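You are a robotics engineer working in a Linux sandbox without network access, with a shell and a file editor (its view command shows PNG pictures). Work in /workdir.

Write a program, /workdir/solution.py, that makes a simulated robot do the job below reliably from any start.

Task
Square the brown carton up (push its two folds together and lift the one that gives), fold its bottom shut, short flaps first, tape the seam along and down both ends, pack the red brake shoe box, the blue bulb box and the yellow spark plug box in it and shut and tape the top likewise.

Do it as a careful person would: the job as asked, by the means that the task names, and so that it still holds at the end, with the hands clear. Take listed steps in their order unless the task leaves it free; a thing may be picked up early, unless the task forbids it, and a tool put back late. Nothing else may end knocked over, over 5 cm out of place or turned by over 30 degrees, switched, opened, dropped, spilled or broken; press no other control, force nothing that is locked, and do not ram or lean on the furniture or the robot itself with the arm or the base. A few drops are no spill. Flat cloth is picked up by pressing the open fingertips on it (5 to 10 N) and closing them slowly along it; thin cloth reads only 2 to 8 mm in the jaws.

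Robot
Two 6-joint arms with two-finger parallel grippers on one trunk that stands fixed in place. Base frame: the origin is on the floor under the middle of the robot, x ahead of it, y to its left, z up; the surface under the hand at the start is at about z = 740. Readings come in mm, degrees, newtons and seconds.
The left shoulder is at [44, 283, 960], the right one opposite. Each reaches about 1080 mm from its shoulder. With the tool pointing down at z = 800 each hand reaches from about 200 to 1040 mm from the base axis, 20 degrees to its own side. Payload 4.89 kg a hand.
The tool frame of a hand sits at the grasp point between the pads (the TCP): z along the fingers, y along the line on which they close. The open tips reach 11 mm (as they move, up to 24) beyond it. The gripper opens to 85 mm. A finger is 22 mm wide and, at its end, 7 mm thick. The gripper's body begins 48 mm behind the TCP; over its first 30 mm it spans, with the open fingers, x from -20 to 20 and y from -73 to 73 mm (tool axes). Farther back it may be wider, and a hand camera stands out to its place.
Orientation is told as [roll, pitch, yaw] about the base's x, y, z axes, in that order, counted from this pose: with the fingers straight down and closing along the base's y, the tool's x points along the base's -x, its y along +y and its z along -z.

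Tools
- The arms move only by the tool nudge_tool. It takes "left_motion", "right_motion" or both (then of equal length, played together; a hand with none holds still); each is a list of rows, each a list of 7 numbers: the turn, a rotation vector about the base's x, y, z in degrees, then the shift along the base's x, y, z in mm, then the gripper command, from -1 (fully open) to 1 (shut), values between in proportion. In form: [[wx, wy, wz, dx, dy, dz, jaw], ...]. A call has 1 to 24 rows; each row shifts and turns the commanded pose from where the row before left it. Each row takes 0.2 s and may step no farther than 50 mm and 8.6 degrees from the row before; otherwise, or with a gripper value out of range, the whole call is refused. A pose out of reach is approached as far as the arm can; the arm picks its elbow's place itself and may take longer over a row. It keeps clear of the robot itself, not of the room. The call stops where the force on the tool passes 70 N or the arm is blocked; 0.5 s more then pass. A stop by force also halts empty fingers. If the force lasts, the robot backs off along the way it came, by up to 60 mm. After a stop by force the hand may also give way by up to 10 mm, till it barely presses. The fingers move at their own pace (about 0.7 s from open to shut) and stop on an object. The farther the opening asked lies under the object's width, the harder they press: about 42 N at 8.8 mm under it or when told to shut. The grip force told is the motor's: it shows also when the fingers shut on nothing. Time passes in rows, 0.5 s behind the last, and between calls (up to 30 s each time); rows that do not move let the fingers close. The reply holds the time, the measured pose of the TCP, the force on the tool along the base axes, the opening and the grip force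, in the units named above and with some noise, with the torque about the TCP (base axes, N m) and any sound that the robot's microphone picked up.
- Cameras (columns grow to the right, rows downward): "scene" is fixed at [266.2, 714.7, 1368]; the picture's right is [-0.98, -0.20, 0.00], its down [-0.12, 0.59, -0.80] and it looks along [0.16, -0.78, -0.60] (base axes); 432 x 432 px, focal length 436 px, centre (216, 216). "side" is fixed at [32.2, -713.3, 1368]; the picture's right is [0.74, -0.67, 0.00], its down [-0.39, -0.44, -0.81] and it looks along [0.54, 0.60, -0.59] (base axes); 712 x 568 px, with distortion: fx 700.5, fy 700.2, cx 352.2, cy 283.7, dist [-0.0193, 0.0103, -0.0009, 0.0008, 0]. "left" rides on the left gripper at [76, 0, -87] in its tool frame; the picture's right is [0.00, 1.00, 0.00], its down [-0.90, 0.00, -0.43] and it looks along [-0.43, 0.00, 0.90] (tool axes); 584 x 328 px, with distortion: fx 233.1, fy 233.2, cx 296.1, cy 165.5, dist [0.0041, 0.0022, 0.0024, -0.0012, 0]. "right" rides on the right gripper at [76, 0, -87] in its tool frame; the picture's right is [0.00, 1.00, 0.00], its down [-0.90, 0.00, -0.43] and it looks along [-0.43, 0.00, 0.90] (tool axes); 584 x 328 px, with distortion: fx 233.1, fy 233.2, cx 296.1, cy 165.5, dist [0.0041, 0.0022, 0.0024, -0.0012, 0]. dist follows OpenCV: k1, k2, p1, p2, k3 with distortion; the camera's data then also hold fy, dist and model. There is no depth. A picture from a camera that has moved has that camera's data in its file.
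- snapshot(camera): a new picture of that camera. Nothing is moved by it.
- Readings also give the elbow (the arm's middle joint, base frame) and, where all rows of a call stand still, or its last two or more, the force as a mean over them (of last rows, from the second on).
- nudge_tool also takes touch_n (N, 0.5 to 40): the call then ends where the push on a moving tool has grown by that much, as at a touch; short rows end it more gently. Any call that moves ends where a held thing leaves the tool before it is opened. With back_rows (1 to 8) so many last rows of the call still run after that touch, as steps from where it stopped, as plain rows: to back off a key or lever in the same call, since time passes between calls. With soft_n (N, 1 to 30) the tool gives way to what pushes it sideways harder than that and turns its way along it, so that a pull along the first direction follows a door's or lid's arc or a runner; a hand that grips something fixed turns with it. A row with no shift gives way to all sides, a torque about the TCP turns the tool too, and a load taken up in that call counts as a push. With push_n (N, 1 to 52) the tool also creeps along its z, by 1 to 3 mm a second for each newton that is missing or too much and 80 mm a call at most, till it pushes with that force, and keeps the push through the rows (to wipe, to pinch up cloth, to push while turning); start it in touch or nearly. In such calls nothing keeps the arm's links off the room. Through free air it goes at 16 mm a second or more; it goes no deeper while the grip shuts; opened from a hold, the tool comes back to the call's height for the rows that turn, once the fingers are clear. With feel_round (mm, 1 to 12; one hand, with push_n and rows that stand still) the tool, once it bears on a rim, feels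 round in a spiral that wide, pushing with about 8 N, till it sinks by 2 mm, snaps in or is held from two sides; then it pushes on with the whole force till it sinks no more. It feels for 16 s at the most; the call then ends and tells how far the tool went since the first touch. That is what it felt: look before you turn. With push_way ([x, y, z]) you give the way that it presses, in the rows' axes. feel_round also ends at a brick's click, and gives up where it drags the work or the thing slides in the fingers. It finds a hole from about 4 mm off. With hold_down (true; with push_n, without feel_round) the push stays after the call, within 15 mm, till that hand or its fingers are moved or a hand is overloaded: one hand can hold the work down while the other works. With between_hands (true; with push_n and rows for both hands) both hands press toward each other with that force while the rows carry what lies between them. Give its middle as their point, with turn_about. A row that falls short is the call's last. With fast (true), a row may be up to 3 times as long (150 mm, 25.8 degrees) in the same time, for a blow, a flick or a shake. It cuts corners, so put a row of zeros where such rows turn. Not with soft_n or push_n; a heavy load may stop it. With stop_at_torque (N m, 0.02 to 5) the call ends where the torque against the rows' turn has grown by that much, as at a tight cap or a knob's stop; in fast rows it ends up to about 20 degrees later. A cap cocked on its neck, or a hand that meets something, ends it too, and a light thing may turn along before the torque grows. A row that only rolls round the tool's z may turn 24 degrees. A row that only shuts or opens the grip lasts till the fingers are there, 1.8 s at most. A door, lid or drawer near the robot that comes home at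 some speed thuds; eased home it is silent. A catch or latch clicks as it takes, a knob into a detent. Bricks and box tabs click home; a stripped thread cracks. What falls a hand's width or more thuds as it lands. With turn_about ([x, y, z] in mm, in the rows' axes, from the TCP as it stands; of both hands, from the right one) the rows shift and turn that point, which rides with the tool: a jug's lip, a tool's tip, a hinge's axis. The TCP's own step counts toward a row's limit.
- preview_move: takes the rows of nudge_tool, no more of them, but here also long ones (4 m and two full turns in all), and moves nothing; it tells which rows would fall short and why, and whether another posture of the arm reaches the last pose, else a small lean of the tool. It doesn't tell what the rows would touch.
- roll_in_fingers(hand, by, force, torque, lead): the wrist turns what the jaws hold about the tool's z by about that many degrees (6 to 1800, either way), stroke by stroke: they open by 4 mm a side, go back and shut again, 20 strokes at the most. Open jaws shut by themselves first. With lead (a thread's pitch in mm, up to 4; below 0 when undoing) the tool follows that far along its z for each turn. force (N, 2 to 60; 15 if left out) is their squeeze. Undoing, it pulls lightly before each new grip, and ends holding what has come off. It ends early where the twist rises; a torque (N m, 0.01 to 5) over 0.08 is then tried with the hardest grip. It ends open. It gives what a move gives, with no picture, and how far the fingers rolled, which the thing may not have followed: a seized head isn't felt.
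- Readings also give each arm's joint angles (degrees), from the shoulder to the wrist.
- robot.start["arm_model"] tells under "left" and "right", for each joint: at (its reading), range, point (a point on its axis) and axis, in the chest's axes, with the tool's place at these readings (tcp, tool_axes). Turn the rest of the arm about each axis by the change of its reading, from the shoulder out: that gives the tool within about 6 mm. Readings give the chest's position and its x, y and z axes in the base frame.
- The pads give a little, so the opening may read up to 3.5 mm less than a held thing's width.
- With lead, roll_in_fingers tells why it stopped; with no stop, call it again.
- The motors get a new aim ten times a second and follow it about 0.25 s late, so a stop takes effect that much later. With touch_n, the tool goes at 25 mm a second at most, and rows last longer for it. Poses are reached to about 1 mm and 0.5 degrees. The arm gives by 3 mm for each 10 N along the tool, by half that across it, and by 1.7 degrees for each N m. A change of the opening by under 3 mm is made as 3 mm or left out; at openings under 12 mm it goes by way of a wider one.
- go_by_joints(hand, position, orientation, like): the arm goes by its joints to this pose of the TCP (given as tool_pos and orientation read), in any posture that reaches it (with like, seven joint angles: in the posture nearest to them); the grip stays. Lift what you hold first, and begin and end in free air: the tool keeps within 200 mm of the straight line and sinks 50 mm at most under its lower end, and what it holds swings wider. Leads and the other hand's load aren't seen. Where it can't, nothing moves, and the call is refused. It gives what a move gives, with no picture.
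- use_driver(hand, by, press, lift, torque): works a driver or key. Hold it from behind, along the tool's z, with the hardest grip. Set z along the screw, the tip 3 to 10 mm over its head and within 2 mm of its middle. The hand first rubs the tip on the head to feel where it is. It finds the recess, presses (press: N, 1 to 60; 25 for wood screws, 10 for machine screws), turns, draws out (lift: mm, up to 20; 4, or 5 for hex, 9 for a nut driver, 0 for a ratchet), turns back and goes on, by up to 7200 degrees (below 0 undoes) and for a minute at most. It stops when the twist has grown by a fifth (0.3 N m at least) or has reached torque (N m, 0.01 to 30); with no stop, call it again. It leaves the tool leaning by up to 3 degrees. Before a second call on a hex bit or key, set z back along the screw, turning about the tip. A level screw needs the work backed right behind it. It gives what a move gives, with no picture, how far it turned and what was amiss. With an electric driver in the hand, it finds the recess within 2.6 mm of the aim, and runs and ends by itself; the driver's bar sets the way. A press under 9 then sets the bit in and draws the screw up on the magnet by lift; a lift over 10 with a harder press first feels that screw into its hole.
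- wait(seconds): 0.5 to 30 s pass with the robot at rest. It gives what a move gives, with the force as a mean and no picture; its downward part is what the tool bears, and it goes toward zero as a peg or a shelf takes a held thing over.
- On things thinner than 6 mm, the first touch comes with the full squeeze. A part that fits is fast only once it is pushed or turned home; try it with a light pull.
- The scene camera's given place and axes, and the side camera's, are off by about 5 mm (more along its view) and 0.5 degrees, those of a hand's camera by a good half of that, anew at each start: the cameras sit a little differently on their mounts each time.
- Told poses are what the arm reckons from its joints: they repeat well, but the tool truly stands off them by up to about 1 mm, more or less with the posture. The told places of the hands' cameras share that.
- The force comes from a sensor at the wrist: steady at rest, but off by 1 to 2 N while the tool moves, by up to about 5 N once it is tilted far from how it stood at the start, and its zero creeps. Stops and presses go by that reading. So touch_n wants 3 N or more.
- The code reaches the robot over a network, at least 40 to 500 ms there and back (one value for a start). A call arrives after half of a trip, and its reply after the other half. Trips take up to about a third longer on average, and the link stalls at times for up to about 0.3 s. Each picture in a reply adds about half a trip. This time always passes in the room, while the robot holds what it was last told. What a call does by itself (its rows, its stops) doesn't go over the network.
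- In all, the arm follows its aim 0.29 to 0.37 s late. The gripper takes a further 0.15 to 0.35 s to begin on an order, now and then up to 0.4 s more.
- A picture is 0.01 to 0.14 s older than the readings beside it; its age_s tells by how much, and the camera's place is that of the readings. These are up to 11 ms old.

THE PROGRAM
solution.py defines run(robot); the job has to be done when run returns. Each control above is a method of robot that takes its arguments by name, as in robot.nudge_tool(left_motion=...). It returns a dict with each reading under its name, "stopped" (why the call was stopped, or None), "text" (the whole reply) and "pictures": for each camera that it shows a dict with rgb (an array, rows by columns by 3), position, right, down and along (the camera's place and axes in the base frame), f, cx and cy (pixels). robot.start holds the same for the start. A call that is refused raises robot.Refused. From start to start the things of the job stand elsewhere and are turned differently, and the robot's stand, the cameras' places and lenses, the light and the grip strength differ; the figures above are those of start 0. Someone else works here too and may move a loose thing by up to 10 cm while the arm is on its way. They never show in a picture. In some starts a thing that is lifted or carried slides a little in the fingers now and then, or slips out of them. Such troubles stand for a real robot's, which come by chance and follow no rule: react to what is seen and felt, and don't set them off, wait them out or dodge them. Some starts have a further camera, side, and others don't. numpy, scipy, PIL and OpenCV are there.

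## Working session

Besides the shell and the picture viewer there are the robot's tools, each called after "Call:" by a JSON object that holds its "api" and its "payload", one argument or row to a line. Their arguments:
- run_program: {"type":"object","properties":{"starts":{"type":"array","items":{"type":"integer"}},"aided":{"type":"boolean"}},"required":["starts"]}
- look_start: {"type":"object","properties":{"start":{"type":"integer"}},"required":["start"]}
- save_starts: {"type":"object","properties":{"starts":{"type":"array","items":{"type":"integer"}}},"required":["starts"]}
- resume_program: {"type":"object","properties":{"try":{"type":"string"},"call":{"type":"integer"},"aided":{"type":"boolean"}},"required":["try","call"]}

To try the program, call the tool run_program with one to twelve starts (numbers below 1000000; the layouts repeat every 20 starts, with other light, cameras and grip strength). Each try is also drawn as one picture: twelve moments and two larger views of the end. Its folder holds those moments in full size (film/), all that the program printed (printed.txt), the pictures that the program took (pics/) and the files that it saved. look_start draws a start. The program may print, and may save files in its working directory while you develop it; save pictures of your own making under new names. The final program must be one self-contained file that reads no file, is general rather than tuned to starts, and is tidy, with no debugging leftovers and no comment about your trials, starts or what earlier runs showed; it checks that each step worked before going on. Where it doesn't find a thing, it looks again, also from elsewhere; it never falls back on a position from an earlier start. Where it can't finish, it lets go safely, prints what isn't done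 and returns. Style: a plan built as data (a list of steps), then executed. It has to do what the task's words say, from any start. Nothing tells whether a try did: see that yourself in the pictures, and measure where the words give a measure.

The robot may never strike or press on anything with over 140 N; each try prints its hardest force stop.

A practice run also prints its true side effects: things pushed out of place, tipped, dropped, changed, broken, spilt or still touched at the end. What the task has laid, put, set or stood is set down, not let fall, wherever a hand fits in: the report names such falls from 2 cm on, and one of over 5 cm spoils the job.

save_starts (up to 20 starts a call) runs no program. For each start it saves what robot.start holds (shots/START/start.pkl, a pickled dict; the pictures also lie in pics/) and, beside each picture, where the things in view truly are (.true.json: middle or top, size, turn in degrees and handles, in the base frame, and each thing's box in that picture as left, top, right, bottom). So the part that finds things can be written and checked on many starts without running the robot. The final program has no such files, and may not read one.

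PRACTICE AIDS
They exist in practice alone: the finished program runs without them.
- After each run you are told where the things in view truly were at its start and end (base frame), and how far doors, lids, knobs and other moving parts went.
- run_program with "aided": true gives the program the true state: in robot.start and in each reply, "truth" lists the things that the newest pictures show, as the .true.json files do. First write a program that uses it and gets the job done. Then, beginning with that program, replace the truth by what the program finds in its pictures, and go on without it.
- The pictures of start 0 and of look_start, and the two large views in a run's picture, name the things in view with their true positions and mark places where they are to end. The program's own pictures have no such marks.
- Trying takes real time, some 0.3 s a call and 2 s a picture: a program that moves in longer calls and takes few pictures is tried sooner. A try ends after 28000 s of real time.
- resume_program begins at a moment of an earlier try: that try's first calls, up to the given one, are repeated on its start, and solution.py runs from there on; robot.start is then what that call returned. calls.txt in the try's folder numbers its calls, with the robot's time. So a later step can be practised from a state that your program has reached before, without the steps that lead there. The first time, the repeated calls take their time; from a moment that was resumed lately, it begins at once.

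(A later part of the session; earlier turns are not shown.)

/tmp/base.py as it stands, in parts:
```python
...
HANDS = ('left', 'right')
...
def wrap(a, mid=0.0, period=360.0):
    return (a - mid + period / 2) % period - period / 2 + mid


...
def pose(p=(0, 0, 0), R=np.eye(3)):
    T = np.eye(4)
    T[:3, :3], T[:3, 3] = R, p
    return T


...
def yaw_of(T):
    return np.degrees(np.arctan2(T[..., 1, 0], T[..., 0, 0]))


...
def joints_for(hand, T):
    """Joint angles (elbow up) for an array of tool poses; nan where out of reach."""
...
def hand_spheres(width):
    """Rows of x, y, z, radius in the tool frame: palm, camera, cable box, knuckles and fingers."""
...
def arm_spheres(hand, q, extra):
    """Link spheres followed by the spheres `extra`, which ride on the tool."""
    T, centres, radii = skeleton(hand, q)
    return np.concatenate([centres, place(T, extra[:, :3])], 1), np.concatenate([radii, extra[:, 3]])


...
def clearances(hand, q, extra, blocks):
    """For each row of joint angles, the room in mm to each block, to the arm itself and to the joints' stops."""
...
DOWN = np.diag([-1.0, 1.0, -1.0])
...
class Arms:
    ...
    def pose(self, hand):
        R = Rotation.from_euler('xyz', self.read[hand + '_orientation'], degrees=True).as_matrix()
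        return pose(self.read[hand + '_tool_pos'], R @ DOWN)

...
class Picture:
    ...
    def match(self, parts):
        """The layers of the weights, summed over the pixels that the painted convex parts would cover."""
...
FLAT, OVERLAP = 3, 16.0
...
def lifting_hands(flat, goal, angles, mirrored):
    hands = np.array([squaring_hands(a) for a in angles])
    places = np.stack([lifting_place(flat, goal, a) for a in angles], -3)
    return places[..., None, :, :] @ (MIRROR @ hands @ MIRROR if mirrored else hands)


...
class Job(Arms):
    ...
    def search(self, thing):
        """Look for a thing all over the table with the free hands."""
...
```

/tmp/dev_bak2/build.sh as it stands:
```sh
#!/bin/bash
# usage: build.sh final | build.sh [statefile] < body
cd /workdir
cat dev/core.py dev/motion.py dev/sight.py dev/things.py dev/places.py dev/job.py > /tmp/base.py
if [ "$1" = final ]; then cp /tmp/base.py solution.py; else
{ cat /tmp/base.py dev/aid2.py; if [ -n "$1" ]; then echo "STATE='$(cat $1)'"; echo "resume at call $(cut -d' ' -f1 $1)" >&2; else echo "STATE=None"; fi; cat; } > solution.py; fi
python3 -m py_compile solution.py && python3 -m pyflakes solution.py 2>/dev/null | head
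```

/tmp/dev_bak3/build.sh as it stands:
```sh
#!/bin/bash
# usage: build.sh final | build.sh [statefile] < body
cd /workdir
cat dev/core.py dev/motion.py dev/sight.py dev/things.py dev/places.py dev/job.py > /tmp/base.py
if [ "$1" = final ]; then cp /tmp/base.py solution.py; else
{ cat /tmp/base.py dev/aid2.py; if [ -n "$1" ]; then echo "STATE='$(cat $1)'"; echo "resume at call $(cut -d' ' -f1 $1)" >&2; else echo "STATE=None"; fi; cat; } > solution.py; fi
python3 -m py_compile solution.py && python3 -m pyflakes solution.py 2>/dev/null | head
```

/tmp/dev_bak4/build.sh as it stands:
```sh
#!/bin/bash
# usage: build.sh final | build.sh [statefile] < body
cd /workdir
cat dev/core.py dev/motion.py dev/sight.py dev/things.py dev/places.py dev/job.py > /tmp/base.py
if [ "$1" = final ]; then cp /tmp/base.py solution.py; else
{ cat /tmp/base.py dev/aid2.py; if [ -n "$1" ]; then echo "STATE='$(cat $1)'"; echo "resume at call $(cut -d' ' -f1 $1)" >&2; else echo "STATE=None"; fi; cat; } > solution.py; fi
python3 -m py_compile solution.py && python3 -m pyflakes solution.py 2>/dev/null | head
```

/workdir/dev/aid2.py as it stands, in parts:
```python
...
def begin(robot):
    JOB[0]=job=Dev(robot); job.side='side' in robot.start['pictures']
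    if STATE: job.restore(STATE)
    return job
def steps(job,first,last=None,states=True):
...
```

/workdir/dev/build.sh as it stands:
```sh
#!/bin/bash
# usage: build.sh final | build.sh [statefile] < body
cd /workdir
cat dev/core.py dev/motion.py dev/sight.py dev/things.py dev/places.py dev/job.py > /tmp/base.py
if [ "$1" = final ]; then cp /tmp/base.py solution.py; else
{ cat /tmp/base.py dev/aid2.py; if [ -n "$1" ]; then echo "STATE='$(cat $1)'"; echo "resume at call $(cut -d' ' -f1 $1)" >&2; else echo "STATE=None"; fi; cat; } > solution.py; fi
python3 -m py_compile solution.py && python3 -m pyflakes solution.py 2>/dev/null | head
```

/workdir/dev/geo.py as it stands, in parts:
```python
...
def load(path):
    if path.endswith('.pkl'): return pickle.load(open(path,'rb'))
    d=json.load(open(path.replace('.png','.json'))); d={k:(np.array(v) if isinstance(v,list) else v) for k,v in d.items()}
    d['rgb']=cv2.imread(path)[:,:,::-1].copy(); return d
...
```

```bash
cd /workdir; cat dev/sight.py; cat /tmp/sub.py
```

```text
# ---------------------------------------------------------------- seeing

# Hues as (log red/green, log blue/green), counted from the table's own hue in the same camera.
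HUES = {'table': (0, 0), 'card': (0.41, -0.17), 'wood': (0.31, -0.04), 'tape': (0.62, -0.5), 'red': (1.0, 0.09),
        'blue': (-0.1, 0.5), 'yellow': (0.36, -0.7), 'grey': (0.22, 0.15)}
# What a pixel of each hue counts for inside the outline of a part; hues that are not named count against it.
PAINTS = {'card': {'card': 1, 'tape': 1, 'wood': 0, 'grey': 0},
          'open card': {'card': 1, 'tape': 1, 'wood': -0.3, 'grey': -0.5, 'red': 0, 'blue': 0, 'yellow': 0},
          'paper': {'white': 1, 'card': 0.3, 'wood': 0.3, 'tape': 0.3, 'grey': -0.2},
          'handle': {'red': 1, 'grey': 0}, 'metal': {'grey': 0.7, 'white': 0.7, 'wood': 0, 'table': -0.5},
          'roll': {'tape': 1, 'card': 0.2, 'red': 0.2, 'grey': 0},
          **{hue: {hue: 1, 'white': 0.7, 'grey': 0.2, 'tape': 0, 'card': -0.4, 'wood': -0.7}
             for hue in ('red', 'blue', 'yellow')},
          **{'not ' + hue: {**dict.fromkeys([*HUES, 'white'], 0), hue: -1} for hue in ('red', 'blue', 'yellow')}}


def cuboid(xs, ys, zs):
    return np.array([(x, y, z) for x in xs for y in ys for z in zs], float)


def centred(size):
    return cuboid(*np.outer(size, (-0.5, 0.5)))


def drum(x, y, radius, zs):
    return np.array([(x + radius * cosd(a), y + radius * sind(a), z) for a in range(0, 360, 15) for z in zs])


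def fill(canvas, pixels, value):
    hull = cv2.convexHull(np.clip(pixels * 16, -1e5, 1e5).round().astype(np.int32))
    cv2.fillConvexPoly(canvas, hull, value, shift=4)


def hand_parts(width):
    """The palm and the fingers as the hand's own camera sees them, in the tool frame."""
    y, z = width / 2, tip_length(width)
    finger = np.vstack([cuboid((-11, 11), (y, y + 8), (z + 2,)), cuboid((-11, 11), (y, y + 14), (z - 40,))])
    knuckle = np.vstack([cuboid((-11, 15), (y, y + 27), (z - 44,)), cuboid((-11, 15), (10, 64), (-70,))])
    return [cuboid((-20, 20), (-40, 40), (-70, -52))] + [part * (1, s, 1) for part in (finger, knuckle) for s in (-1, 1)]


def log_colours(rgb):
    red, green, blue = np.log(cv2.GaussianBlur(rgb.astype(np.float32), (0, 0), 0.6) + 6).transpose(2, 0, 1)
    return np.dstack([red - green, blue - green, green])


def table_colour(rgb):
    colours = log_colours(rgb).reshape(-1, 3)
    colours = colours[colours[:, 2] > np.percentile(colours[:, 2], 25)]
    return np.median(colours[colours[:, 0] <= np.percentile(colours[:, 0], 35)], 0)


class Picture:
    """One picture, with each pixel sorted into a hue. `mount` corrects the camera's told pose."""

    def __init__(self, data, table, mount):
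        self.told = pose(data['position'], np.column_stack([data['right'], data['down'], data['along']]))
        self.mount = mount
        self.K = vec((data['f'], 0, data['cx'] - 0.5), (0, data.get('fy', data['f']), data['cy'] - 0.5), (0, 0, 1))
        self.size = data['rgb'].shape[1::-1]
        maps = cv2.initUndistortRectifyMap(self.K, vec(*data.get('dist', [0] * 5)), None, self.K, self.size, cv2.CV_32F)
        self.rgb = cv2.remap(np.ascontiguousarray(data['rgb']), *maps, cv2.INTER_CUBIC, borderMode=cv2.BORDER_REPLICATE)
        colours = log_colours(self.rgb) - table
        self.blueness, self.light = colours[..., 1], colours[..., 2]
        far = np.array([np.hypot(colours[..., 0] - a, colours[..., 1] - b) for a, b in HUES.values()])
        share = np.exp((far.min(0) - far) / 0.025)
        self.hues = dict(zip(HUES, np.float32(share / share.sum(0))))
        pale = self.light + np.clip(3 * (HUES['wood'][0] - colours[..., 0]), 0, 0.3)
        white = np.float32(np.clip((pale - 0.36) / 0.15, 0, 1))
        self.hues['white'] = white * (self.hues['grey'] + self.hues['wood'])
        self.hues.update({hue: self.hues[hue] * (1 - white) for hue in ('grey', 'wood')})
        self.weights, self.clear = {}, np.ones(self.size[::-1], np.float32)
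        for points in data['hidden']:
            fill(self.clear, self.project(points), 0)

    def project(self, points):
        T = self.told @ self.mount
        p = (points - T[:3, 3]) @ T[:3, :3] @ self.K.T
        return p[..., :2] / np.maximum(p[..., 2:], 8)

    def rays(self, pixels):
        T = self.told @ self.mount
        return T[:3, 3], unit(np.column_stack([pixels, np.ones(len(pixels))]) @ inv(self.K).T @ T[:3, :3].T)

    def on_ray(self, pixel, depth):
        return place(self.told @ self.mount, np.multiply.outer(depth, inv(self.K) @ vec(*pixel, 1)))

    def on_level(self, pixels, z):
        """Where the rays through these pixels meet the height z."""
        eye, rays = self.rays(pixels)
        return eye + rays * (z - eye[2]) / np.minimum(rays[:, 2:], -0.05)

    def sample(self, image, points, outside=0.0):
        uv = self.project(points)
        return ndimage.map_coordinates(image, [uv[..., 1], uv[..., 0]], order=1, cval=outside)

    def weight(self, paint):
        """Three layers: the pixels' weights with the edges stressed, their plain weights, and which are in view."""
        if paint not in self.weights:
            weight = sum(PAINTS[paint].get(hue, -1) * share for hue, share in self.hues.items())
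            weight = cv2.morphologyEx(weight, cv2.MORPH_CLOSE, np.ones((5, 5), np.uint8)) * self.clear
            around, share = (cv2.GaussianBlur(layer, (0, 0), 12) for layer in (weight, self.clear))
            self.weights[paint] = np.dstack([weight - 0.8 * around * self.clear / (share + 1e-3), weight, self.clear])
        return self.weights[paint]

    def match(self, parts):
        """The layers of the weights, summed over the pixels that the painted convex parts would cover."""
        outlines = [self.project(points) for _, points in parts]
        corners = np.vstack(outlines)
        low, high = np.clip([corners.min(0), corners.max(0) + 2], 0, self.size).astype(int)
        if (high <= low).any():
            return np.zeros(3)
        paints = list(dict(parts))
        canvas = np.zeros((high - low)[::-1], np.uint8)
        for (paint, _), outline in zip(parts, outlines):
            fill(canvas, outline - low, paints.index(paint) + 1)
        sums = np.zeros(3)
        for i, paint in enumerate(paints):
            mask = np.uint8(canvas == i + 1)
            mean = cv2.mean(self.weight(paint)[low[1]:high[1], low[0]:high[0]], mask)[:3]
            sums += vec(1, 1, not paint.startswith('not ')) * mean * cv2.countNonZero(mask)
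        return sums

    def patches(self, hue, z, least, most):
        """Flat poses, lengthwise, of the patches of a hue whose area at the height z is within limits."""
        mask = cv2.morphologyEx(np.uint8(self.hues[hue] > 0.5), cv2.MORPH_OPEN, np.ones((3, 3), np.uint8))
        found = []
        for outline in cv2.findContours(mask, cv2.RETR_EXTERNAL, cv2.CHAIN_APPROX_SIMPLE)[0]:
            points = self.on_level(outline[:, 0], z)[:, :2].astype(np.float32)
            if least < cv2.contourArea(points) < most:
                (x, y), (w, h), angle = cv2.minAreaRect(points)
                found.append(flat_pose(x, y, angle + 90 * (h > w)))
        return found


def moved(T, parts):
    return [(paint, place(T, points)) for paint, points in parts]


def agreement(pictures, parts):
    """The score of the parts in all pictures, and the mean weight of the pixels under them."""
    score, total, count = sum(p.match(parts) for p in pictures)
    return score, total / max(count, 150)


def climb(score, steps, rounds=(1, 0.25)):
    """The numbers, starting from zeros, that make `score` greatest."""
    best = np.zeros(len(steps))
    for scale in rounds:
        simplex = best + np.vstack([0 * best, np.diag(steps) * scale])
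        best = optimize.minimize(lambda p: -score(p), best, method='Nelder-Mead',
                                 options={'initial_simplex': simplex, 'xatol': scale, 'fatol': np.inf}).x
    return best


def fit(pictures, parts, seeds, reach=25.0):
    """The pose, slid and turned from one of the seeds, at which the parts match the pictures best, and its agreement."""
    def refine(T, rounds):
        def at(p):
            return T @ flat_pose(*p, z=0)
        return at(climb(lambda p: agreement(pictures, moved(at(p), parts))[0], (reach, reach, 8), rounds))

    def best_of(poses, n):
        return sorted(poses, key=lambda T: -agreement(pictures, moved(T, parts))[0])[:n]

    if not seeds:
        return None, 0.0, 0.0
    T = refine(best_of([refine(T, (1,)) for T in best_of(seeds, 4)], 1)[0], (0.3, 0.1))
    return T, *agreement(pictures, moved(T, parts))


def spun(seeds, step):
    return [T @ pose(R=rot(Z, a)) for T in seeds for a in np.arange(0, 360, step)]


def calibrate(pictures, mounts):
    """Correct the cameras' mounts so that the rays to the same spots in different pictures meet."""
    sift, matcher = cv2.SIFT_create(1200, contrastThreshold=0.012, enable_precise_upscale=True), cv2.BFMatcher()
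    spots = [sift.detectAndCompute(cv2.cvtColor(p.rgb, cv2.COLOR_RGB2GRAY), None) for p in pictures]

    def meeting(a, on_a, b, on_b):
        (eye_a, ray_a), (eye_b, ray_b) = a.rays(on_a), b.rays(on_b)
        normal = cross(ray_a, ray_b)
        spread = np.linalg.norm(normal, axis=1) + 1e-9
        far = (cross(eye_b - eye_a, ray_b) * normal).sum(1) / spread ** 2
        return normal @ (eye_b - eye_a) / spread / far * a.K[0, 0], eye_a[2] + far * ray_a[:, 2], spread

    pairs = []
    for (a, (at_a, of_a)), (b, (at_b, of_b)) in itertools.combinations(zip(pictures, spots), 2):
        good = [m for m, n in matcher.knnMatch(of_a, of_b, k=2) if m.distance < 0.75 * n.distance]
        on_a = np.reshape([at_a[m.queryIdx].pt for m in good], (-1, 2))
        on_b = np.reshape([at_b[m.trainIdx].pt for m in good], (-1, 2))
        miss, height, spread = meeting(a, on_a, b, on_b)
        keep = (np.abs(miss) < 10) & (height > TABLE - 40) & (height < TABLE + 280) & (spread > 0.15)
        pairs.append((a, on_a[keep], b, on_b[keep]))

    def misses(p):
        for mount, q in zip(mounts, p.reshape(-1, 6)):
            mount[:] = pose(q[:3], Rotation.from_rotvec(q[3:] / 10, degrees=True).as_matrix())
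        return np.concatenate([meeting(*pair)[0] for pair in pairs] + [p / 8])

    rough = optimize.least_squares(misses, np.zeros(6 * len(mounts)), loss='soft_l1', f_scale=0.4).x
    misses(optimize.least_squares(misses, rough, loss='cauchy', f_scale=0.6).x)


def view(eye, target, side):
    """The tool pose that shows a target clear of the fingers, with the camera at `eye` and on the hand's `side`."""
    return aim(eye, np.subtract(target, eye), side) @ inv(pose((76, 0, -87), rot(Y, -10)))
def sub(f,a,b,n=1):
    s=open(f).read(); assert a in s,(f,a); open(f,'w').write(s.replace(a,b) if n==0 else s.replace(a,b,n))
```

```bash
cd /workdir/runs/058_start41; cut -c1-260 log.txt | head -60; grep -n "out of reach" text.txt | cut -c1-1200 | head -3
```

```text
[0 0s] == 0 look over the table wall 0 {}
[18 38s]   fit carton (3,0,[0,0,0,0,0,0,0,0]) (332, -139, -91) q0.97 n39807 err [-0.7, -1.7] -0.6
[18 38s]   fit tape gun (0,) (346, -581, -2) q0.84 n8107 err [-0.7, -0.1] 0.3
[18 38s]   fit red box (18.0,False) (521, 117, 78) q0.80 n7276 err [-0.0, 0.0] -0.3
[18 38s]   fit red box (0,False) (524, 119, 78) q0.75 n6464 err [3.5, 2.1] -0.3
[18 38s]   fit blue box (18.0,False) (433, 142, 75) q0.77 n3936 err [-1.2, 0.7] 0.5
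[18 38s]   fit blue box (0,False) (434, 144, 74) q0.67 n3369 err [-0.4, 2.6] 0.1
[18 38s]   fit yellow box (18.0,False) (352, 165, 68) q0.65 n2531 err [-0.8, 1.2] -2.5
[18 38s]   fit yellow box (0,False) (349, 168, 71) q0.50 n2133 err [-3.5, 4.0] 0.1
[18 38s]   fit leaflet () (795, -309, -7) q0.68 n36606 
[19 38s] s0 [333.0, -137.0, 742.0] -90.0 0 old 
[19 38s] == 1 square the carton up wall 89 {'nudge_tool': 44, 'snapshot': 26}
[23 61s]   fit carton (3,0,[0,0,0,0,0,0,0,0]) (335, -138, -90) q0.95 n11997 err [1.7, -1.4] 0.1
[26 66s]    OFF {'left': [0.0, 0.0], 'right': [0.0, 0.0]} {'left': [41.0, 26.0, 0.0, 125.0, 151.0, 90.0, -50.0], 'right': [-37.0, 5.0, 0.0, 160.0, 165.0, 90.0, -127.0]} a pose was out of reach
[26 66s] TROUBLE square () a move was stopped: a pose was out of reach
[27 66s] t26 [333.0, -137.0, 742.0] -90.0 0  bw178 lw2 rw2 lbf0 rbf0 fbf0 ltf0 rtf0 ftf0
[30 78s]   touch left 0.0 [0.5, 0.4, -0.8] 
[32 88s]   touch right 0.0 [-0.6, 0.2, -0.2] 
[38 100s]   fit carton (3,0,[0,0,0,0,0,0,0,0]) (335, -138, -90) q0.94 n11884 err [2.1, -0.6] 0.0
[41 105s]    OFF {'left': [0.0, 0.0], 'right': [0.0, 0.0]} {'left': [41.0, 26.0, 0.0, 125.0, 151.0, 90.0, -49.0], 'right': [-37.0, 6.0, 0.0, 160.0, 166.0, 90.0, -127.0]} a pose was out of reach
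[41 105s] TROUBLE square () a move was stopped: a pose was out of reach
[42 105s] t41 [333.0, -137.0, 742.0] -90.0 0  bw178 lw2 rw2 lbf0 rbf0 fbf0 ltf0 rtf0 ftf0
[45 117s]   touch left 0.0 [0.7, 0.1, -1.0] 
[47 127s]   touch right 0.0 [0.1, -0.2, 0.0] 
[53 140s]   fit carton (3,0,[0,0,0,0,0,0,0,0]) (334, -138, -90) q0.95 n11982 err [1.4, -0.8] 0.1
[56 145s]    OFF {'left': [0.0, 0.0], 'right': [0.0, 0.0]} {'left': [41.0, 26.0, 0.0, 125.0, 150.0, 90.0, -49.0], 'right': [-37.0, 6.0, 0.0, 160.0, 166.0, 90.0, -127.0]} a pose was out of reach
[56 145s] TROUBLE square () a move was stopped: a pose was out of reach
[57 145s] t56 [333.0, -137.0, 742.0] -90.0 0  bw178 lw2 rw2 lbf0 rbf0 fbf0 ltf0 rtf0 ftf0
[57 145s] Traceback (most recent call last):
  File "solution.py", line 1961, in steps
    if not job.do(*entry): job.say('GAVE UP at',k,brief=True); break
           ~~~~~~^^^^^^^^
  File "solution.py", line 1339, in do
    trouble = self.attempt(step, *details)
  File "solution.py", line 1869, in attempt
    if s.troubles>=s.most or s.read['t']>1300: raise KeyError('enough')
                                               ^^^^^^^^^^^^^^^^^^^^^^^^
KeyError: 'enough'

15:26 t: 66.0 | left_tool_pos: [334.9, 7.6, 759.8] | left_orientation: [0.0, -0.2, -90.1] | left_wrist_force: [-0.1, 0.4, -0.2] | left_wrist_torque: [-0.09, 0.01, 0.0] | left_grip_width: 60.4 | left_finger_force: 0.2 | left_joint angles: [40.6, 25.6, 0.0, 124.9, 150.7, 89.9, -49.5] | left_elbow: [195.0, 295.1, 1343.0] | right_tool_pos: [332.0, -456.5, 762.2] | right_orientation: [0.0, 0.1, 90.0] | right_wrist_force: [-0.4, -1.2, 1.4] | right_wrist_torque: [0.17, -0.04, 0.01] | right_grip_width: 50.4 | right_finger_force: 0.1 | right_joint angles: [-36.9, 5.3, 0.0, 159.9, 165.3, 90.0, -126.9] | right_elbow: [95.1, -438.0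, 1382.8] | right hand out of reach, approached as far as the arm can: row 1 (row 1: the arm would meet the robot's body; short by 3.0 mm and 0.0 degrees) | left joints allow a turn about the tool's z of: [120.0, -220.0] | right joints allow a turn about the tool's z of: [300.0, -40.0] | chest position: [-0.1, -0.1, 960.0] | chest axes: [[1.0, 0.0, 0.0], [0.0, 1.0, 0.0], [0.0, 0.0, 1.0]]
27:41 t: 105.3 | left_tool_pos: [335.5, 7.3, 760.0] | left_orientation: [0.4, 0.2, -90.1] | left_wrist_force: [0.6, 0.5, -0.6] | left_wrist_torque: [-0.09, 0.11, -0.01] | left_grip_width: 60.4 | left_finger_force: 0.1 | left_joint angles: [40.8, 25.7, 0.0, 124.8, 150.7, 90.5, -49.2] | left_elbow: [195.0, 294.1, 1342.9] | right_tool_pos: [332.2, -455.4, 761.5] | right_orientation: [0.0, 0.0, 90.0] | right_wrist_force: [-0.3, -0.7, 0.6] | right_wrist_torque: [0.09, -0.02, 0.01] | right_grip_width: 50.4 | right_finger_force: 0.0 | right_joint angles: [-36.6, 5.6, 0.0, 159.9, 165.5, 90.0, -126.7] | right_elbow: [98.1, -439.0, 1382.9] | right hand out of reach, approached as far as the arm can: row 1 (row 1: the arm would meet the robot's body; short by 3.0 mm and 0.0 degrees) | left joints allow a turn about the tool's z of: [120.0, -220.0] | right joints allow a turn about the tool's z of: [10.0, -40.0] | chest position: [-0.1, -0.1, 960.0] | chest axes: [[1.0, 0.0, 0.0], [0.0, 1.0, 0.0], [0.0, 0.0, 1.0]]
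39:56 t: 144.8 | left_tool_pos: [334.9, 7.9, 759.8] | left_orientation: [-0.1, 0.1, -89.6] | left_wrist_force: [0.2, 0.9, -0.3] | left_wrist_torque: [-0.14, 0.04, -0.03] | left_grip_width: 60.4 | left_finger_force: 0.1 | left_joint angles: [40.6, 25.7, 0.0, 124.8, 150.3, 90.0, -49.0] | left_elbow: [195.1, 295.2, 1343.1] | right_tool_pos: [332.5, -456.2, 761.4] | right_orientation: [0.0, 0.1, 90.5] | right_wrist_force: [-0.6, -0.6, -0.2] | right_wrist_torque: [0.07, -0.07, 0.03] | right_grip_width: 50.4 | right_finger_force: 0.1 | right_joint angles: [-36.7, 5.7, 0.0, 159.8, 165.6, 90.0, -127.2] | right_elbow: [98.1, -440.0, 1383.2] | right hand out of reach, approached as far as the arm can: row 1 (row 1: the arm would meet the robot's body; short by 3.0 mm and 0.0 degrees) | left joints allow a turn about the tool's z of: [120.0, -220.0] | right joints allow a turn about the tool's z of: [300.0, -40.0] | chest position: [-0.1, -0.1, 960.0] | chest axes: [[1.0, 0.0, 0.0], [0.0, 1.0, 0.0], [0.0, 0.0, 1.0]]
```

```bash
cd /workdir; export OMP_NUM_THREADS=1; dev/build.sh <<'E'
def run(robot): steps(begin(robot),0)
E
grep -n "meet the robot" -r runs/*/text.txt | cut -c1-60 | awk -F: '{print $1}' | sort | uniq -c
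cat > /tmp/t1.py <<'E'
exec(open('/tmp/base.py').read())
import re,glob
def par(line,h):
    g=lambda k:eval(re.search(h+'_'+k+r': (\[.*?\]|[\d.]+)',line).group(1))
    return pose(g('tool_pos'),Rotation.from_euler('xyz',g('orientation'),degrees=True).as_matrix()@DOWN),g('grip_width'),g('joint angles')
for f in sorted(glob.glob('runs/*/text.txt')):
    for line in open(f):
        for h in HANDS:
            if h+' hand out of reach' in line:
                T,w,qq=par(line,h); q=joints_for(h,T[None])
                c=clearances(h,q,hand_spheres(w),{})
                print(f[5:17],line.split()[0],h,T[:3,3].round(),q.round()[0],{k:round(v[0]) for k,v in c.items() if v[0]<60},re.search(r'\(row.*?\)',line).group(0)[:90])
E
python3 /tmp/t1.py; ls -d runs/*start21 runs/*start1 runs/*start01 2>/dev/null
```

```text
      1 runs/056_start21/text.txt
      3 runs/058_start41/text.txt
056_start21/ 26 right [ 402. -581.  773.] [-62.  20. 159. 193.  68. -57.] {'itself': 35, 'joints': 17} (row 3: the arm would meet the robot's body; short by 0.0 mm and 3.0 degrees)
058_start41/ 26 right [ 332. -456.  762.] [ -37.    5.  160.  165.   90. -127.] {'itself': 25, 'joints': 9} (row 1: the arm would meet the robot's body; short by 3.0 mm and 0.0 degrees)
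058_start41/ 41 right [ 332. -455.  762.] [ -37.    6.  160.  165.   90. -127.] {'itself': 25, 'joints': 9} (row 1: the arm would meet the robot's body; short by 3.0 mm and 0.0 degrees)
058_start41/ 56 right [ 332. -456.  761.] [ -37.    6.  160.  166.   90. -127.] {'itself': 25, 'joints': 9} (row 1: the arm would meet the robot's body; short by 3.0 mm and 0.0 degrees)
runs/034_start1
runs/038_start1
runs/052_start21
runs/056_start21
```

View /workdir/runs/058_start41/t26.png

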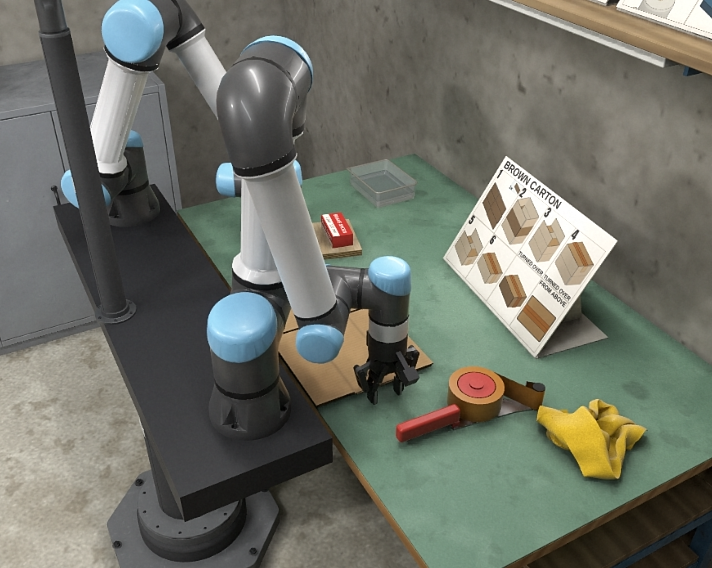

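```bash
cd /workdir; export OMP_NUM_THREADS=1; cat > /tmp/t2.py <<'E'
exec(open('/tmp/base.py').read())
import re,glob,sys
def par(line,h):
    g=lambda k:eval(re.search(h+'_'+k+r': (\[.*?\]|[\d.]+)',line).group(1))
    return pose(g('tool_pos'),Rotation.from_euler('xyz',g('orientation'),degrees=True).as_matrix()@DOWN),g('grip_width'),g('joint angles')
rows=[]
for f in sorted(glob.glob('runs/*/text.txt')):
    for line in open(f):
        for h in HANDS:
            try: T,w,qq=par(line,h)
            except Exception: continue
            if qq[3]>157:
                q=joints_for(h,T[None]); 
                if np.isnan(q).any(): continue
                C,R=arm_spheres(h,q,hand_spheres(w)); C=C[0]
                D=np.linalg.norm(C[:10,None]-C[None,12:],axis=-1)-R[:10,None]-R[None,12:]
                D[:, :6]=999
                i,j=np.unravel_index(D.argmin(),D.shape)
                rows.append((qq[3],f[5:17],line.split()[0],h,T[:3,3].round().tolist(),np.round(qq).tolist(),round(D.min()),i,j+12,'STOP' if h+' hand out of reach' in line else ''))
rows.sort(reverse=True)
seen=set()
for r in rows:
    k=(r[1],tuple(r[4]))
    if k in seen: continue
    seen.add(k)
    if len(seen)<45: print(*r)
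E
python3 /tmp/t2.py; sed -n 1,30p runs/052_start21/log.txt | cut -c1-200
```

```text
159.9 058_start41/ 45 right [332.0, -455.0, 762.0] [-37.0, 6.0, 0.0, 160.0, 166.0, 90.0, -127.0] 13 3 24 
159.9 058_start41/ 30 right [332.0, -456.0, 762.0] [-37.0, 5.0, 0.0, 160.0, 165.0, 90.0, -127.0] 13 3 24 
159.8 058_start41/ 56 right [332.0, -456.0, 761.0] [-37.0, 6.0, 0.0, 160.0, 166.0, 90.0, -127.0] 13 3 24 STOP
159.8 058_start41/ 55 right [332.0, -461.0, 761.0] [-38.0, 6.0, 0.0, 160.0, 166.0, 90.0, -128.0] 14 3 24 
159.8 058_start41/ 40 right [332.0, -460.0, 761.0] [-38.0, 6.0, 0.0, 160.0, 165.0, 90.0, -128.0] 14 3 24 
159.7 058_start41/ 25 right [332.0, -461.0, 762.0] [-38.0, 5.0, 0.0, 160.0, 165.0, 90.0, -128.0] 14 3 24 
158.8 056_start21/ 26 right [402.0, -581.0, 773.0] [-62.0, 20.0, 0.0, 159.0, 193.0, 68.0, -57.0] 23 3 24 STOP
158.2 058_start52/ 267 right [363.0, -606.0, 861.0] [-76.0, -16.0, 0.0, 158.0, 151.0, 61.0, -74.0] 23 3 24 
158.1 058_start53/ 180 right [366.0, -580.0, 862.0] [-71.0, -18.0, 0.0, 158.0, 148.0, 65.0, -70.0] 24 3 24 
158.1 058_start52/ 269 right [363.0, -606.0, 862.0] [-76.0, -15.0, 0.0, 158.0, 150.0, 61.0, -74.0] 24 3 24 
157.8 058_start45/ 185 right [373.0, -605.0, 860.0] [-74.0, -13.0, 0.0, 158.0, 154.0, 61.0, -72.0] 26 3 24 
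157.7 058_start45/ 449 right [375.0, -605.0, 860.0] [-74.0, -12.0, 0.0, 158.0, 155.0, 61.0, -71.0] 27 3 24 
157.7 058_start45/ 187 right [374.0, -605.0, 860.0] [-74.0, -13.0, 0.0, 158.0, 154.0, 61.0, -72.0] 26 3 24 
157.7 058_start41/ 54 right [332.0, -461.0, 796.0] [-38.0, -6.0, 0.0, 158.0, 151.0, 90.0, -128.0] 26 3 24 
157.7 058_start41/ 39 right [332.0, -460.0, 797.0] [-38.0, -7.0, 0.0, 158.0, 151.0, 90.0, -128.0] 26 3 24 
157.7 058_start41/ 24 right [332.0, -461.0, 797.0] [-38.0, -7.0, 0.0, 158.0, 151.0, 90.0, -128.0] 26 3 24 
157.7 055_start25/ 167 right [372.0, -606.0, 860.0] [-74.0, -13.0, 0.0, 158.0, 154.0, 61.0, -72.0] 26 3 24 
157.6 058_start53/ 178 right [410.0, -580.0, 773.0] [-61.0, 20.0, 0.0, 158.0, 190.0, 67.0, -60.0] 31 3 24 
157.6 058_start53/ 177 right [411.0, -580.0, 784.0] [-61.0, 16.0, 0.0, 158.0, 187.0, 67.0, -60.0] 30 3 24 
157.6 058_start52/ 109 right [372.0, -606.0, 859.0] [-75.0, -13.0, 0.0, 158.0, 154.0, 61.0, -73.0] 26 3 24 
157.6 055_start25/ 169 right [373.0, -607.0, 860.0] [-74.0, -13.0, 0.0, 158.0, 154.0, 61.0, -72.0] 27 3 24 
157.5 058_start46/ 598 right [357.0, -602.0, 864.0] [-71.0, -17.0, 0.0, 158.0, 152.0, 69.0, -60.0] 27 3 24 
157.5 058_start45/ 381 right [403.0, -605.0, 811.0] [-67.0, 9.0, 0.0, 158.0, 180.0, 62.0, -64.0] 29 3 24 
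157.4 058_start52/ 112 right [399.0, -607.0, 812.0] [-68.0, 8.0, 0.0, 157.0, 177.0, 62.0, -66.0] 29 3 24 
157.4 058_start46/ 269 right [379.0, -606.0, 774.0] [-64.0, 16.0, 0.0, 157.0, 186.0, 74.0, -53.0] 30 3 24 
157.4 058_start45/ 117 right [401.0, -607.0, 812.0] [-68.0, 9.0, 0.0, 157.0, 178.0, 62.0, -65.0] 29 3 24 
157.4 057_start25/ 20 right [372.0, -607.0, 860.0] [-74.0, -13.0, 0.0, 157.0, 154.0, 61.0, -72.0] 28 3 24 
157.4 055_start36/ 184 right [378.0, -513.0, 776.0] [-46.0, 8.0, 0.0, 157.0, 173.0, 83.0, -41.0] 29 3 24 
157.4 055_start31/ 187 right [340.0, -560.0, 779.0] [-57.0, 4.0, 0.0, 157.0, 165.0, 84.0, -55.0] 28 3 24 
157.3 058_start46/ 529 right [387.0, -606.0, 814.0] [-64.0, 5.0, 0.0, 157.0, 176.0, 71.0, -53.0] 30 3 24 
157.3 058_start46/ 270 right [380.0, -607.0, 773.0] [-63.0, 16.0, 0.0, 157.0, 186.0, 74.0, -53.0] 32 3 24 
157.3 058_start46/ 268 right [379.0, -607.0, 782.0] [-64.0, 14.0, 0.0, 157.0, 183.0, 74.0, -53.0] 30 3 24 
157.3 055_start36/ 182 right [378.0, -513.0, 780.0] [-46.0, 7.0, 0.0, 157.0, 172.0, 83.0, -41.0] 29 3 24 
157.3 055_start25/ 102 right [401.0, -607.0, 812.0] [-68.0, 8.0, 0.0, 157.0, 178.0, 63.0, -65.0] 30 3 24 
157.2 058_start53/ 416 right [405.0, -580.0, 773.0] [-60.0, 18.0, 0.0, 157.0, 188.0, 69.0, -59.0] 33 3 24 
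157.2 058_start53/ 414 right [406.0, -580.0, 784.0] [-60.0, 15.0, 0.0, 157.0, 185.0, 69.0, -59.0] 32 3 24 
157.2 058_start53/ 350 right [395.0, -580.0, 814.0] [-62.0, 3.0, 0.0, 157.0, 172.0, 69.0, -61.0] 30 3 24 
157.2 058_start45/ 115 right [374.0, -607.0, 860.0] [-74.0, -12.0, 0.0, 157.0, 154.0, 61.0, -73.0] 29 3 24 
157.2 057_start25/ 22 right [401.0, -608.0, 812.0] [-68.0, 8.0, 0.0, 157.0, 178.0, 63.0, -65.0] 31 3 24 
157.2 055_start25/ 100 right [373.0, -608.0, 860.0] [-74.0, -12.0, 0.0, 157.0, 154.0, 61.0, -72.0] 29 3 24 
157.1 058_start53/ 417 right [364.0, -580.0, 864.0] [-69.0, -19.0, 0.0, 157.0, 147.0, 67.0, -68.0] 30 3 24 
157.1 058_start52/ 110 right [373.0, -607.0, 860.0] [-74.0, -12.0, 0.0, 157.0, 153.0, 62.0, -73.0] 30 3 24 
157.1 058_start45/ 378 right [378.0, -604.0, 860.0] [-73.0, -12.0, 0.0, 157.0, 155.0, 62.0, -70.0] 30 3 24 
157.1 058_start40/ 407 right [378.0, -578.0, 776.0] [-59.0, 12.0, 0.0, 157.0, 178.0, 77.0, -55.0] 32 3 24 
[0 0s] == 0 look over the table wall 0 {}
[19 42s]   fit carton (3,0,[0,0,0,0,0,0,0,0]) (332, -138, -90) q0.96 n39192 err [-0.6, -0.5] -0.3
[19 42s]   fit tape gun () (347, -579, -1) q0.84 n8096 err [0.5, 2.3] 0.5
[19 42s]   fit red box (18.0,False) (519, 118, 78) q0.81 n7426 err [-2.0, 0.6] 0.3
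[19 42s]   fit red box (18.0,True) (526, 117, 80) q0.76 n6009 err [4.8, -0.4] 2.1
[19 42s]   fit red box (0,False) (523, 119, 78) q0.73 n6308 err [2.4, 1.6] -0.3
[19 42s]   fit red box (0,True) (528, 116, 79) q0.83 n6185 err [7.4, -1.3] 0.6
[19 42s]   fit blue box (18.0,False) (432, 142, 75) q0.77 n3991 err [-2.3, 1.0] 0.6
[19 42s]   fit blue box (18.0,True) (432, 141, 74) q0.78 n4003 err [-2.3, 0.5] -0.0
[19 42s]   fit blue box (0,False) (432, 143, 74) q0.64 n3323 err [-2.1, 2.5] -0.2
[19 42s]   fit blue box (0,True) (432, 144, 72) q0.67 n3372 err [-2.5, 2.6] -1.6
[19 42s]   fit yellow box (18.0,False) (350, 165, 71) q0.62 n2586 err [-2.8, 0.9] -0.5
[19 42s]   fit yellow box (18.0,True) (351, 165, 71) q0.64 n2601 err [-2.1, 0.8] 0.3
[19 42s]   fit yellow box (0,False) (348, 166, 71) q0.45 n2114 err [-5.3, 2.3] -0.2
[19 42s]   fit yellow box (0,True) (347, 166, 70) q0.46 n2116 err [-5.6, 2.0] -1.5
[19 42s]   fit leaflet () (795, -308, -6) q0.69 n36818 
[20 42s] s0 [333.0, -137.0, 742.0] -90.0 0  
[20 42s] == 1 square the carton up wall 93 {'nudge_tool': 48, 'snapshot': 25}
[24 67s]   fit carton (3,0,[0,0,0,0,0,0,0,0]) (332, -139, -89) q0.92 n10635 err [-0.8, -2.2] 0.8
[28 75s]    OFF {'left': [0.0, 0.0], 'right': [0.0, 0.0]} {'left': [42.0, 27.0, 0.0, 123.0, 150.0, 90.0, -47.0], 'right': [-34.0, 5.0, 0.0, 160.0, 165.0, 90.0, -124.0]} a pose was out of reach
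[28 75s] TROUBLE square () a move was stopped: a pose was out of reach
[29 75s] t28 [333.0, -140.0, 742.0] -90.0 0  bw178 lw2 rw2 bbf0 lbf0 rbf0 fbf0 btf0 ltf0 rtf0 ftf0
[32 87s]   touch left 0.0 [0.3, 0.2, -0.4] 
[34 97s]   touch right 0.0 [0.8, -0.9, 0.3] 
[40 111s]   fit carton (3,0,[0,0,0,0,0,0,0,0]) (333, -141, -89) q0.92 n10713 err [0.1, -1.4] 0.8
[44 119s]    OFF {'left': [14.2, 2.4], 'right': [15.4, 2.2]} {'left': [43.0, 27.0, 0.0, 121.0, 146.0, 91.0, -46.0], 'right': [-32.0, 6.0, 0.0, 160.0, 166.0, 92.0, -122.0]} None
[44 119s] squeeze [48.9, 47.9]
[56 153s] s1 [523.0, -262.0, 742.0] -90.0 0  bw90 lw90 rw90 bbf0 lbf0 rbf0 btf0 ltf0 rtf0 ftf0
[56 153s] == 2 stand it bottom up wall 301 {'nudge_tool': 188, 'snapshot': 48, 'wait': 12}
[56 153s] carry (528, -269, -90) -90 -> (528, -269, -90) -90.0 30.0 room [32.3]
```

```bash
cd /workdir; export OMP_NUM_THREADS=1; cat > /tmp/t3.py <<'E'
import re,glob,numpy as np
for f in sorted(glob.glob('runs/*/log.txt')):
    last={}; step=None; out=[]
    for line in open(f):
        m=re.match(r'\[(\d+) (\d+)s\] == (\d+)',line)
        if m: step=int(m.group(3))
        if ' carry ' in line or 'squeeze' in line: last.pop('carton',None)
        m=re.match(r'\[(\d+) (\d+)s\]\s+fit (carton|tape gun|\w+ box) (\S*) \((-?\d+), (-?\d+), (-?\d+)\) q([\d.]+) n\d+ err \[(\S+), (\S+)\]',line)
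        if m:
            n=m.group(3); p=np.array([float(m.group(5)),float(m.group(6))]); 
            try: e=np.array([float(m.group(9)),float(m.group(10))])
            except: continue
            if np.isnan(e).any(): e=0*p
            if np.linalg.norm(e)>12: continue
            t=p-e
            if n in last and 15<np.linalg.norm(t-last[n])<125: out.append('s%s c%s %s %s->%s'%(step,m.group(1),n,last[n].round().astype(int).tolist(),t.round().astype(int).tolist()))
            last[n]=t
    if out: print(f[5:17],out)
E
python3 /tmp/t3.py | cut -c1-330
```

```text
046_start22/ ['s5 c189 carton [560, -112]->[627, -112]']
050_start23/ ['s8 c253 blue box [468, 140]->[402, 132]']
052_start21/ ['s5 c207 carton [455, -260]->[470, -243]']
052_start28/ ['s12 c542 carton [472, -242]->[488, -222]']
052_start29/ ['s5 c155 tape gun [374, -660]->[287, -732]']
052_start30/ ['s5 c160 carton [441, -254]->[430, -285]']
057_start29/ ['s0 c84 tape gun [374, -660]->[423, -656]', 's0 c105 tape gun [424, -658]->[347, -685]']
057_start30/ ['s0 c107 tape gun [356, -681]->[292, -665]', 's0 c176 tape gun [293, -664]->[362, -704]']
058_start45/ ['s8 c271 blue box [474, 134]->[409, 110]']
058_start46/ ['s5 c361 tape gun [330, -599]->[350, -602]']
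058_start52/ ['s5 c133 tape gun [368, -606]->[320, -534]', 's5 c176 tape gun [320, -534]->[414, -599]', 's5 c182 carton [458, -211]->[435, -250]', 's5 c185 carton [435, -250]->[458, -211]', 's5 c185 carton [458, -211]->[437, -249]', 's5 c195 carton [437, -249]->[456, -219]', 's5 c268 tape gun [414, -599]->[362, -606]']
```

```bash
cd /workdir; export OMP_NUM_THREADS=1; cat > /tmp/t4.py <<'E'
exec(open('/tmp/base.py').read())
import pickle
W=pickle.load(open('dev/worlds.pkl','rb'))
for n in range(20):
    w=W[n]; C=w['C']; o=[]
    mirrored=abs(wrap(yaw_of(C)+75))>90
    hands=HANDS[::-1] if mirrored else HANDS
    P=lifting_hands(C,C,[FLAT],mirrored)[0]
    for h,T in zip(hands,P):
        q=joints_for(h,T[None]); c=clearances(h,q,hand_spheres(55),{})
        o.append((h[0],T[:2,3].round().tolist(),round(q[0,2]),{k:round(v[0]) for k,v in c.items() if v[0]<60}))
    print(n,C[:2,3].round(),round(float(yaw_of(C))),mirrored,o, round(w['ground']['front']))
E
python3 /tmp/t4.py
```

```text
0 [ 390. -151.] -63 False [('l', [337.0, -48.0], 117, {}), ('r', [517.0, -406.0], 131, {})] 250
1 [ 331. -134.] -90 False [('l', [331.0, -18.0], 122, {}), ('r', [327.0, -419.0], 161, {'itself': 18, 'joints': 0})] 215
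2 [ 584. -195.] -65 False [('l', [535.0, -90.0], 88, {}), ('r', [701.0, -455.0], 99, {})] 450
3 [ 383. -120.] -90 False [('l', [383.0, -4.0], 119, {}), ('r', [381.0, -405.0], 152, {})] 215
4 [ 338. -194.] -77 False [('l', [312.0, -81.0], 114, {}), ('r', [401.0, -472.0], 149, {})] 215
5 [ 431. -166.] -90 False [('l', [431.0, -50.0], 107, {}), ('r', [429.0, -451.0], 145, {})] 245
6 [ 377. -215.] -27 False [('l', [274.0, -162.0], 103, {'plate': 49}), ('r', [628.0, -349.0], 112, {})] 215
7 [418. -37.] -99 False [('l', [436.0, 78.0], 123, {}), ('r', [371.0, -318.0], 151, {})] 250
8 [ 420. -169.] -88 False [('l', [415.0, -54.0], 108, {}), ('r', [428.0, -454.0], 145, {})] 245
9 [ 432. -201.] -35 False [('l', [337.0, -134.0], 104, {}), ('r', [662.0, -368.0], 106, {})] 215
10 [ 409. -178.] -98 False [('l', [426.0, -63.0], 106, {}), ('r', [364.0, -460.0], 155, {'itself': 56, 'joints': 50})] 215
11 [ 382. -139.] -92 False [('l', [387.0, -23.0], 116, {}), ('r', [369.0, -424.0], 154, {'itself': 59, 'joints': 53})] 215
12 [ 470. -180.] -88 False [('l', [465.0, -64.0], 101, {}), ('r', [478.0, -465.0], 137, {})] 245
13 [ 345. -157.] -63 False [('l', [293.0, -54.0], 119, {}), ('r', [472.0, -413.0], 138, {})] 215
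14 [ 434. -201.] -92 False [('l', [438.0, -85.0], 101, {}), ('r', [422.0, -485.0], 145, {})] 250
15 [ 491. -225.] -86 False [('l', [482.0, -110.0], 93, {}), ('r', [510.0, -510.0], 131, {})] 245
16 [420. -73.] 4 False [('l', [305.0, -81.0], 114, {}), ('r', [705.0, -57.0], 79, {'joints': 41})] 245
17 [ 351. -121.] -89 False [('l', [349.0, -5.0], 122, {}), ('r', [354.0, -406.0], 157, {'itself': 45, 'joints': 34})] 215
18 [ 378. -183.] -68 False [('l', [334.0, -76.0], 113, {}), ('r', [483.0, -448.0], 136, {})] 250
19 [ 368. -123.] -81 False [('l', [350.0, -9.0], 121, {}), ('r', [408.0, -405.0], 148, {})] 245
```

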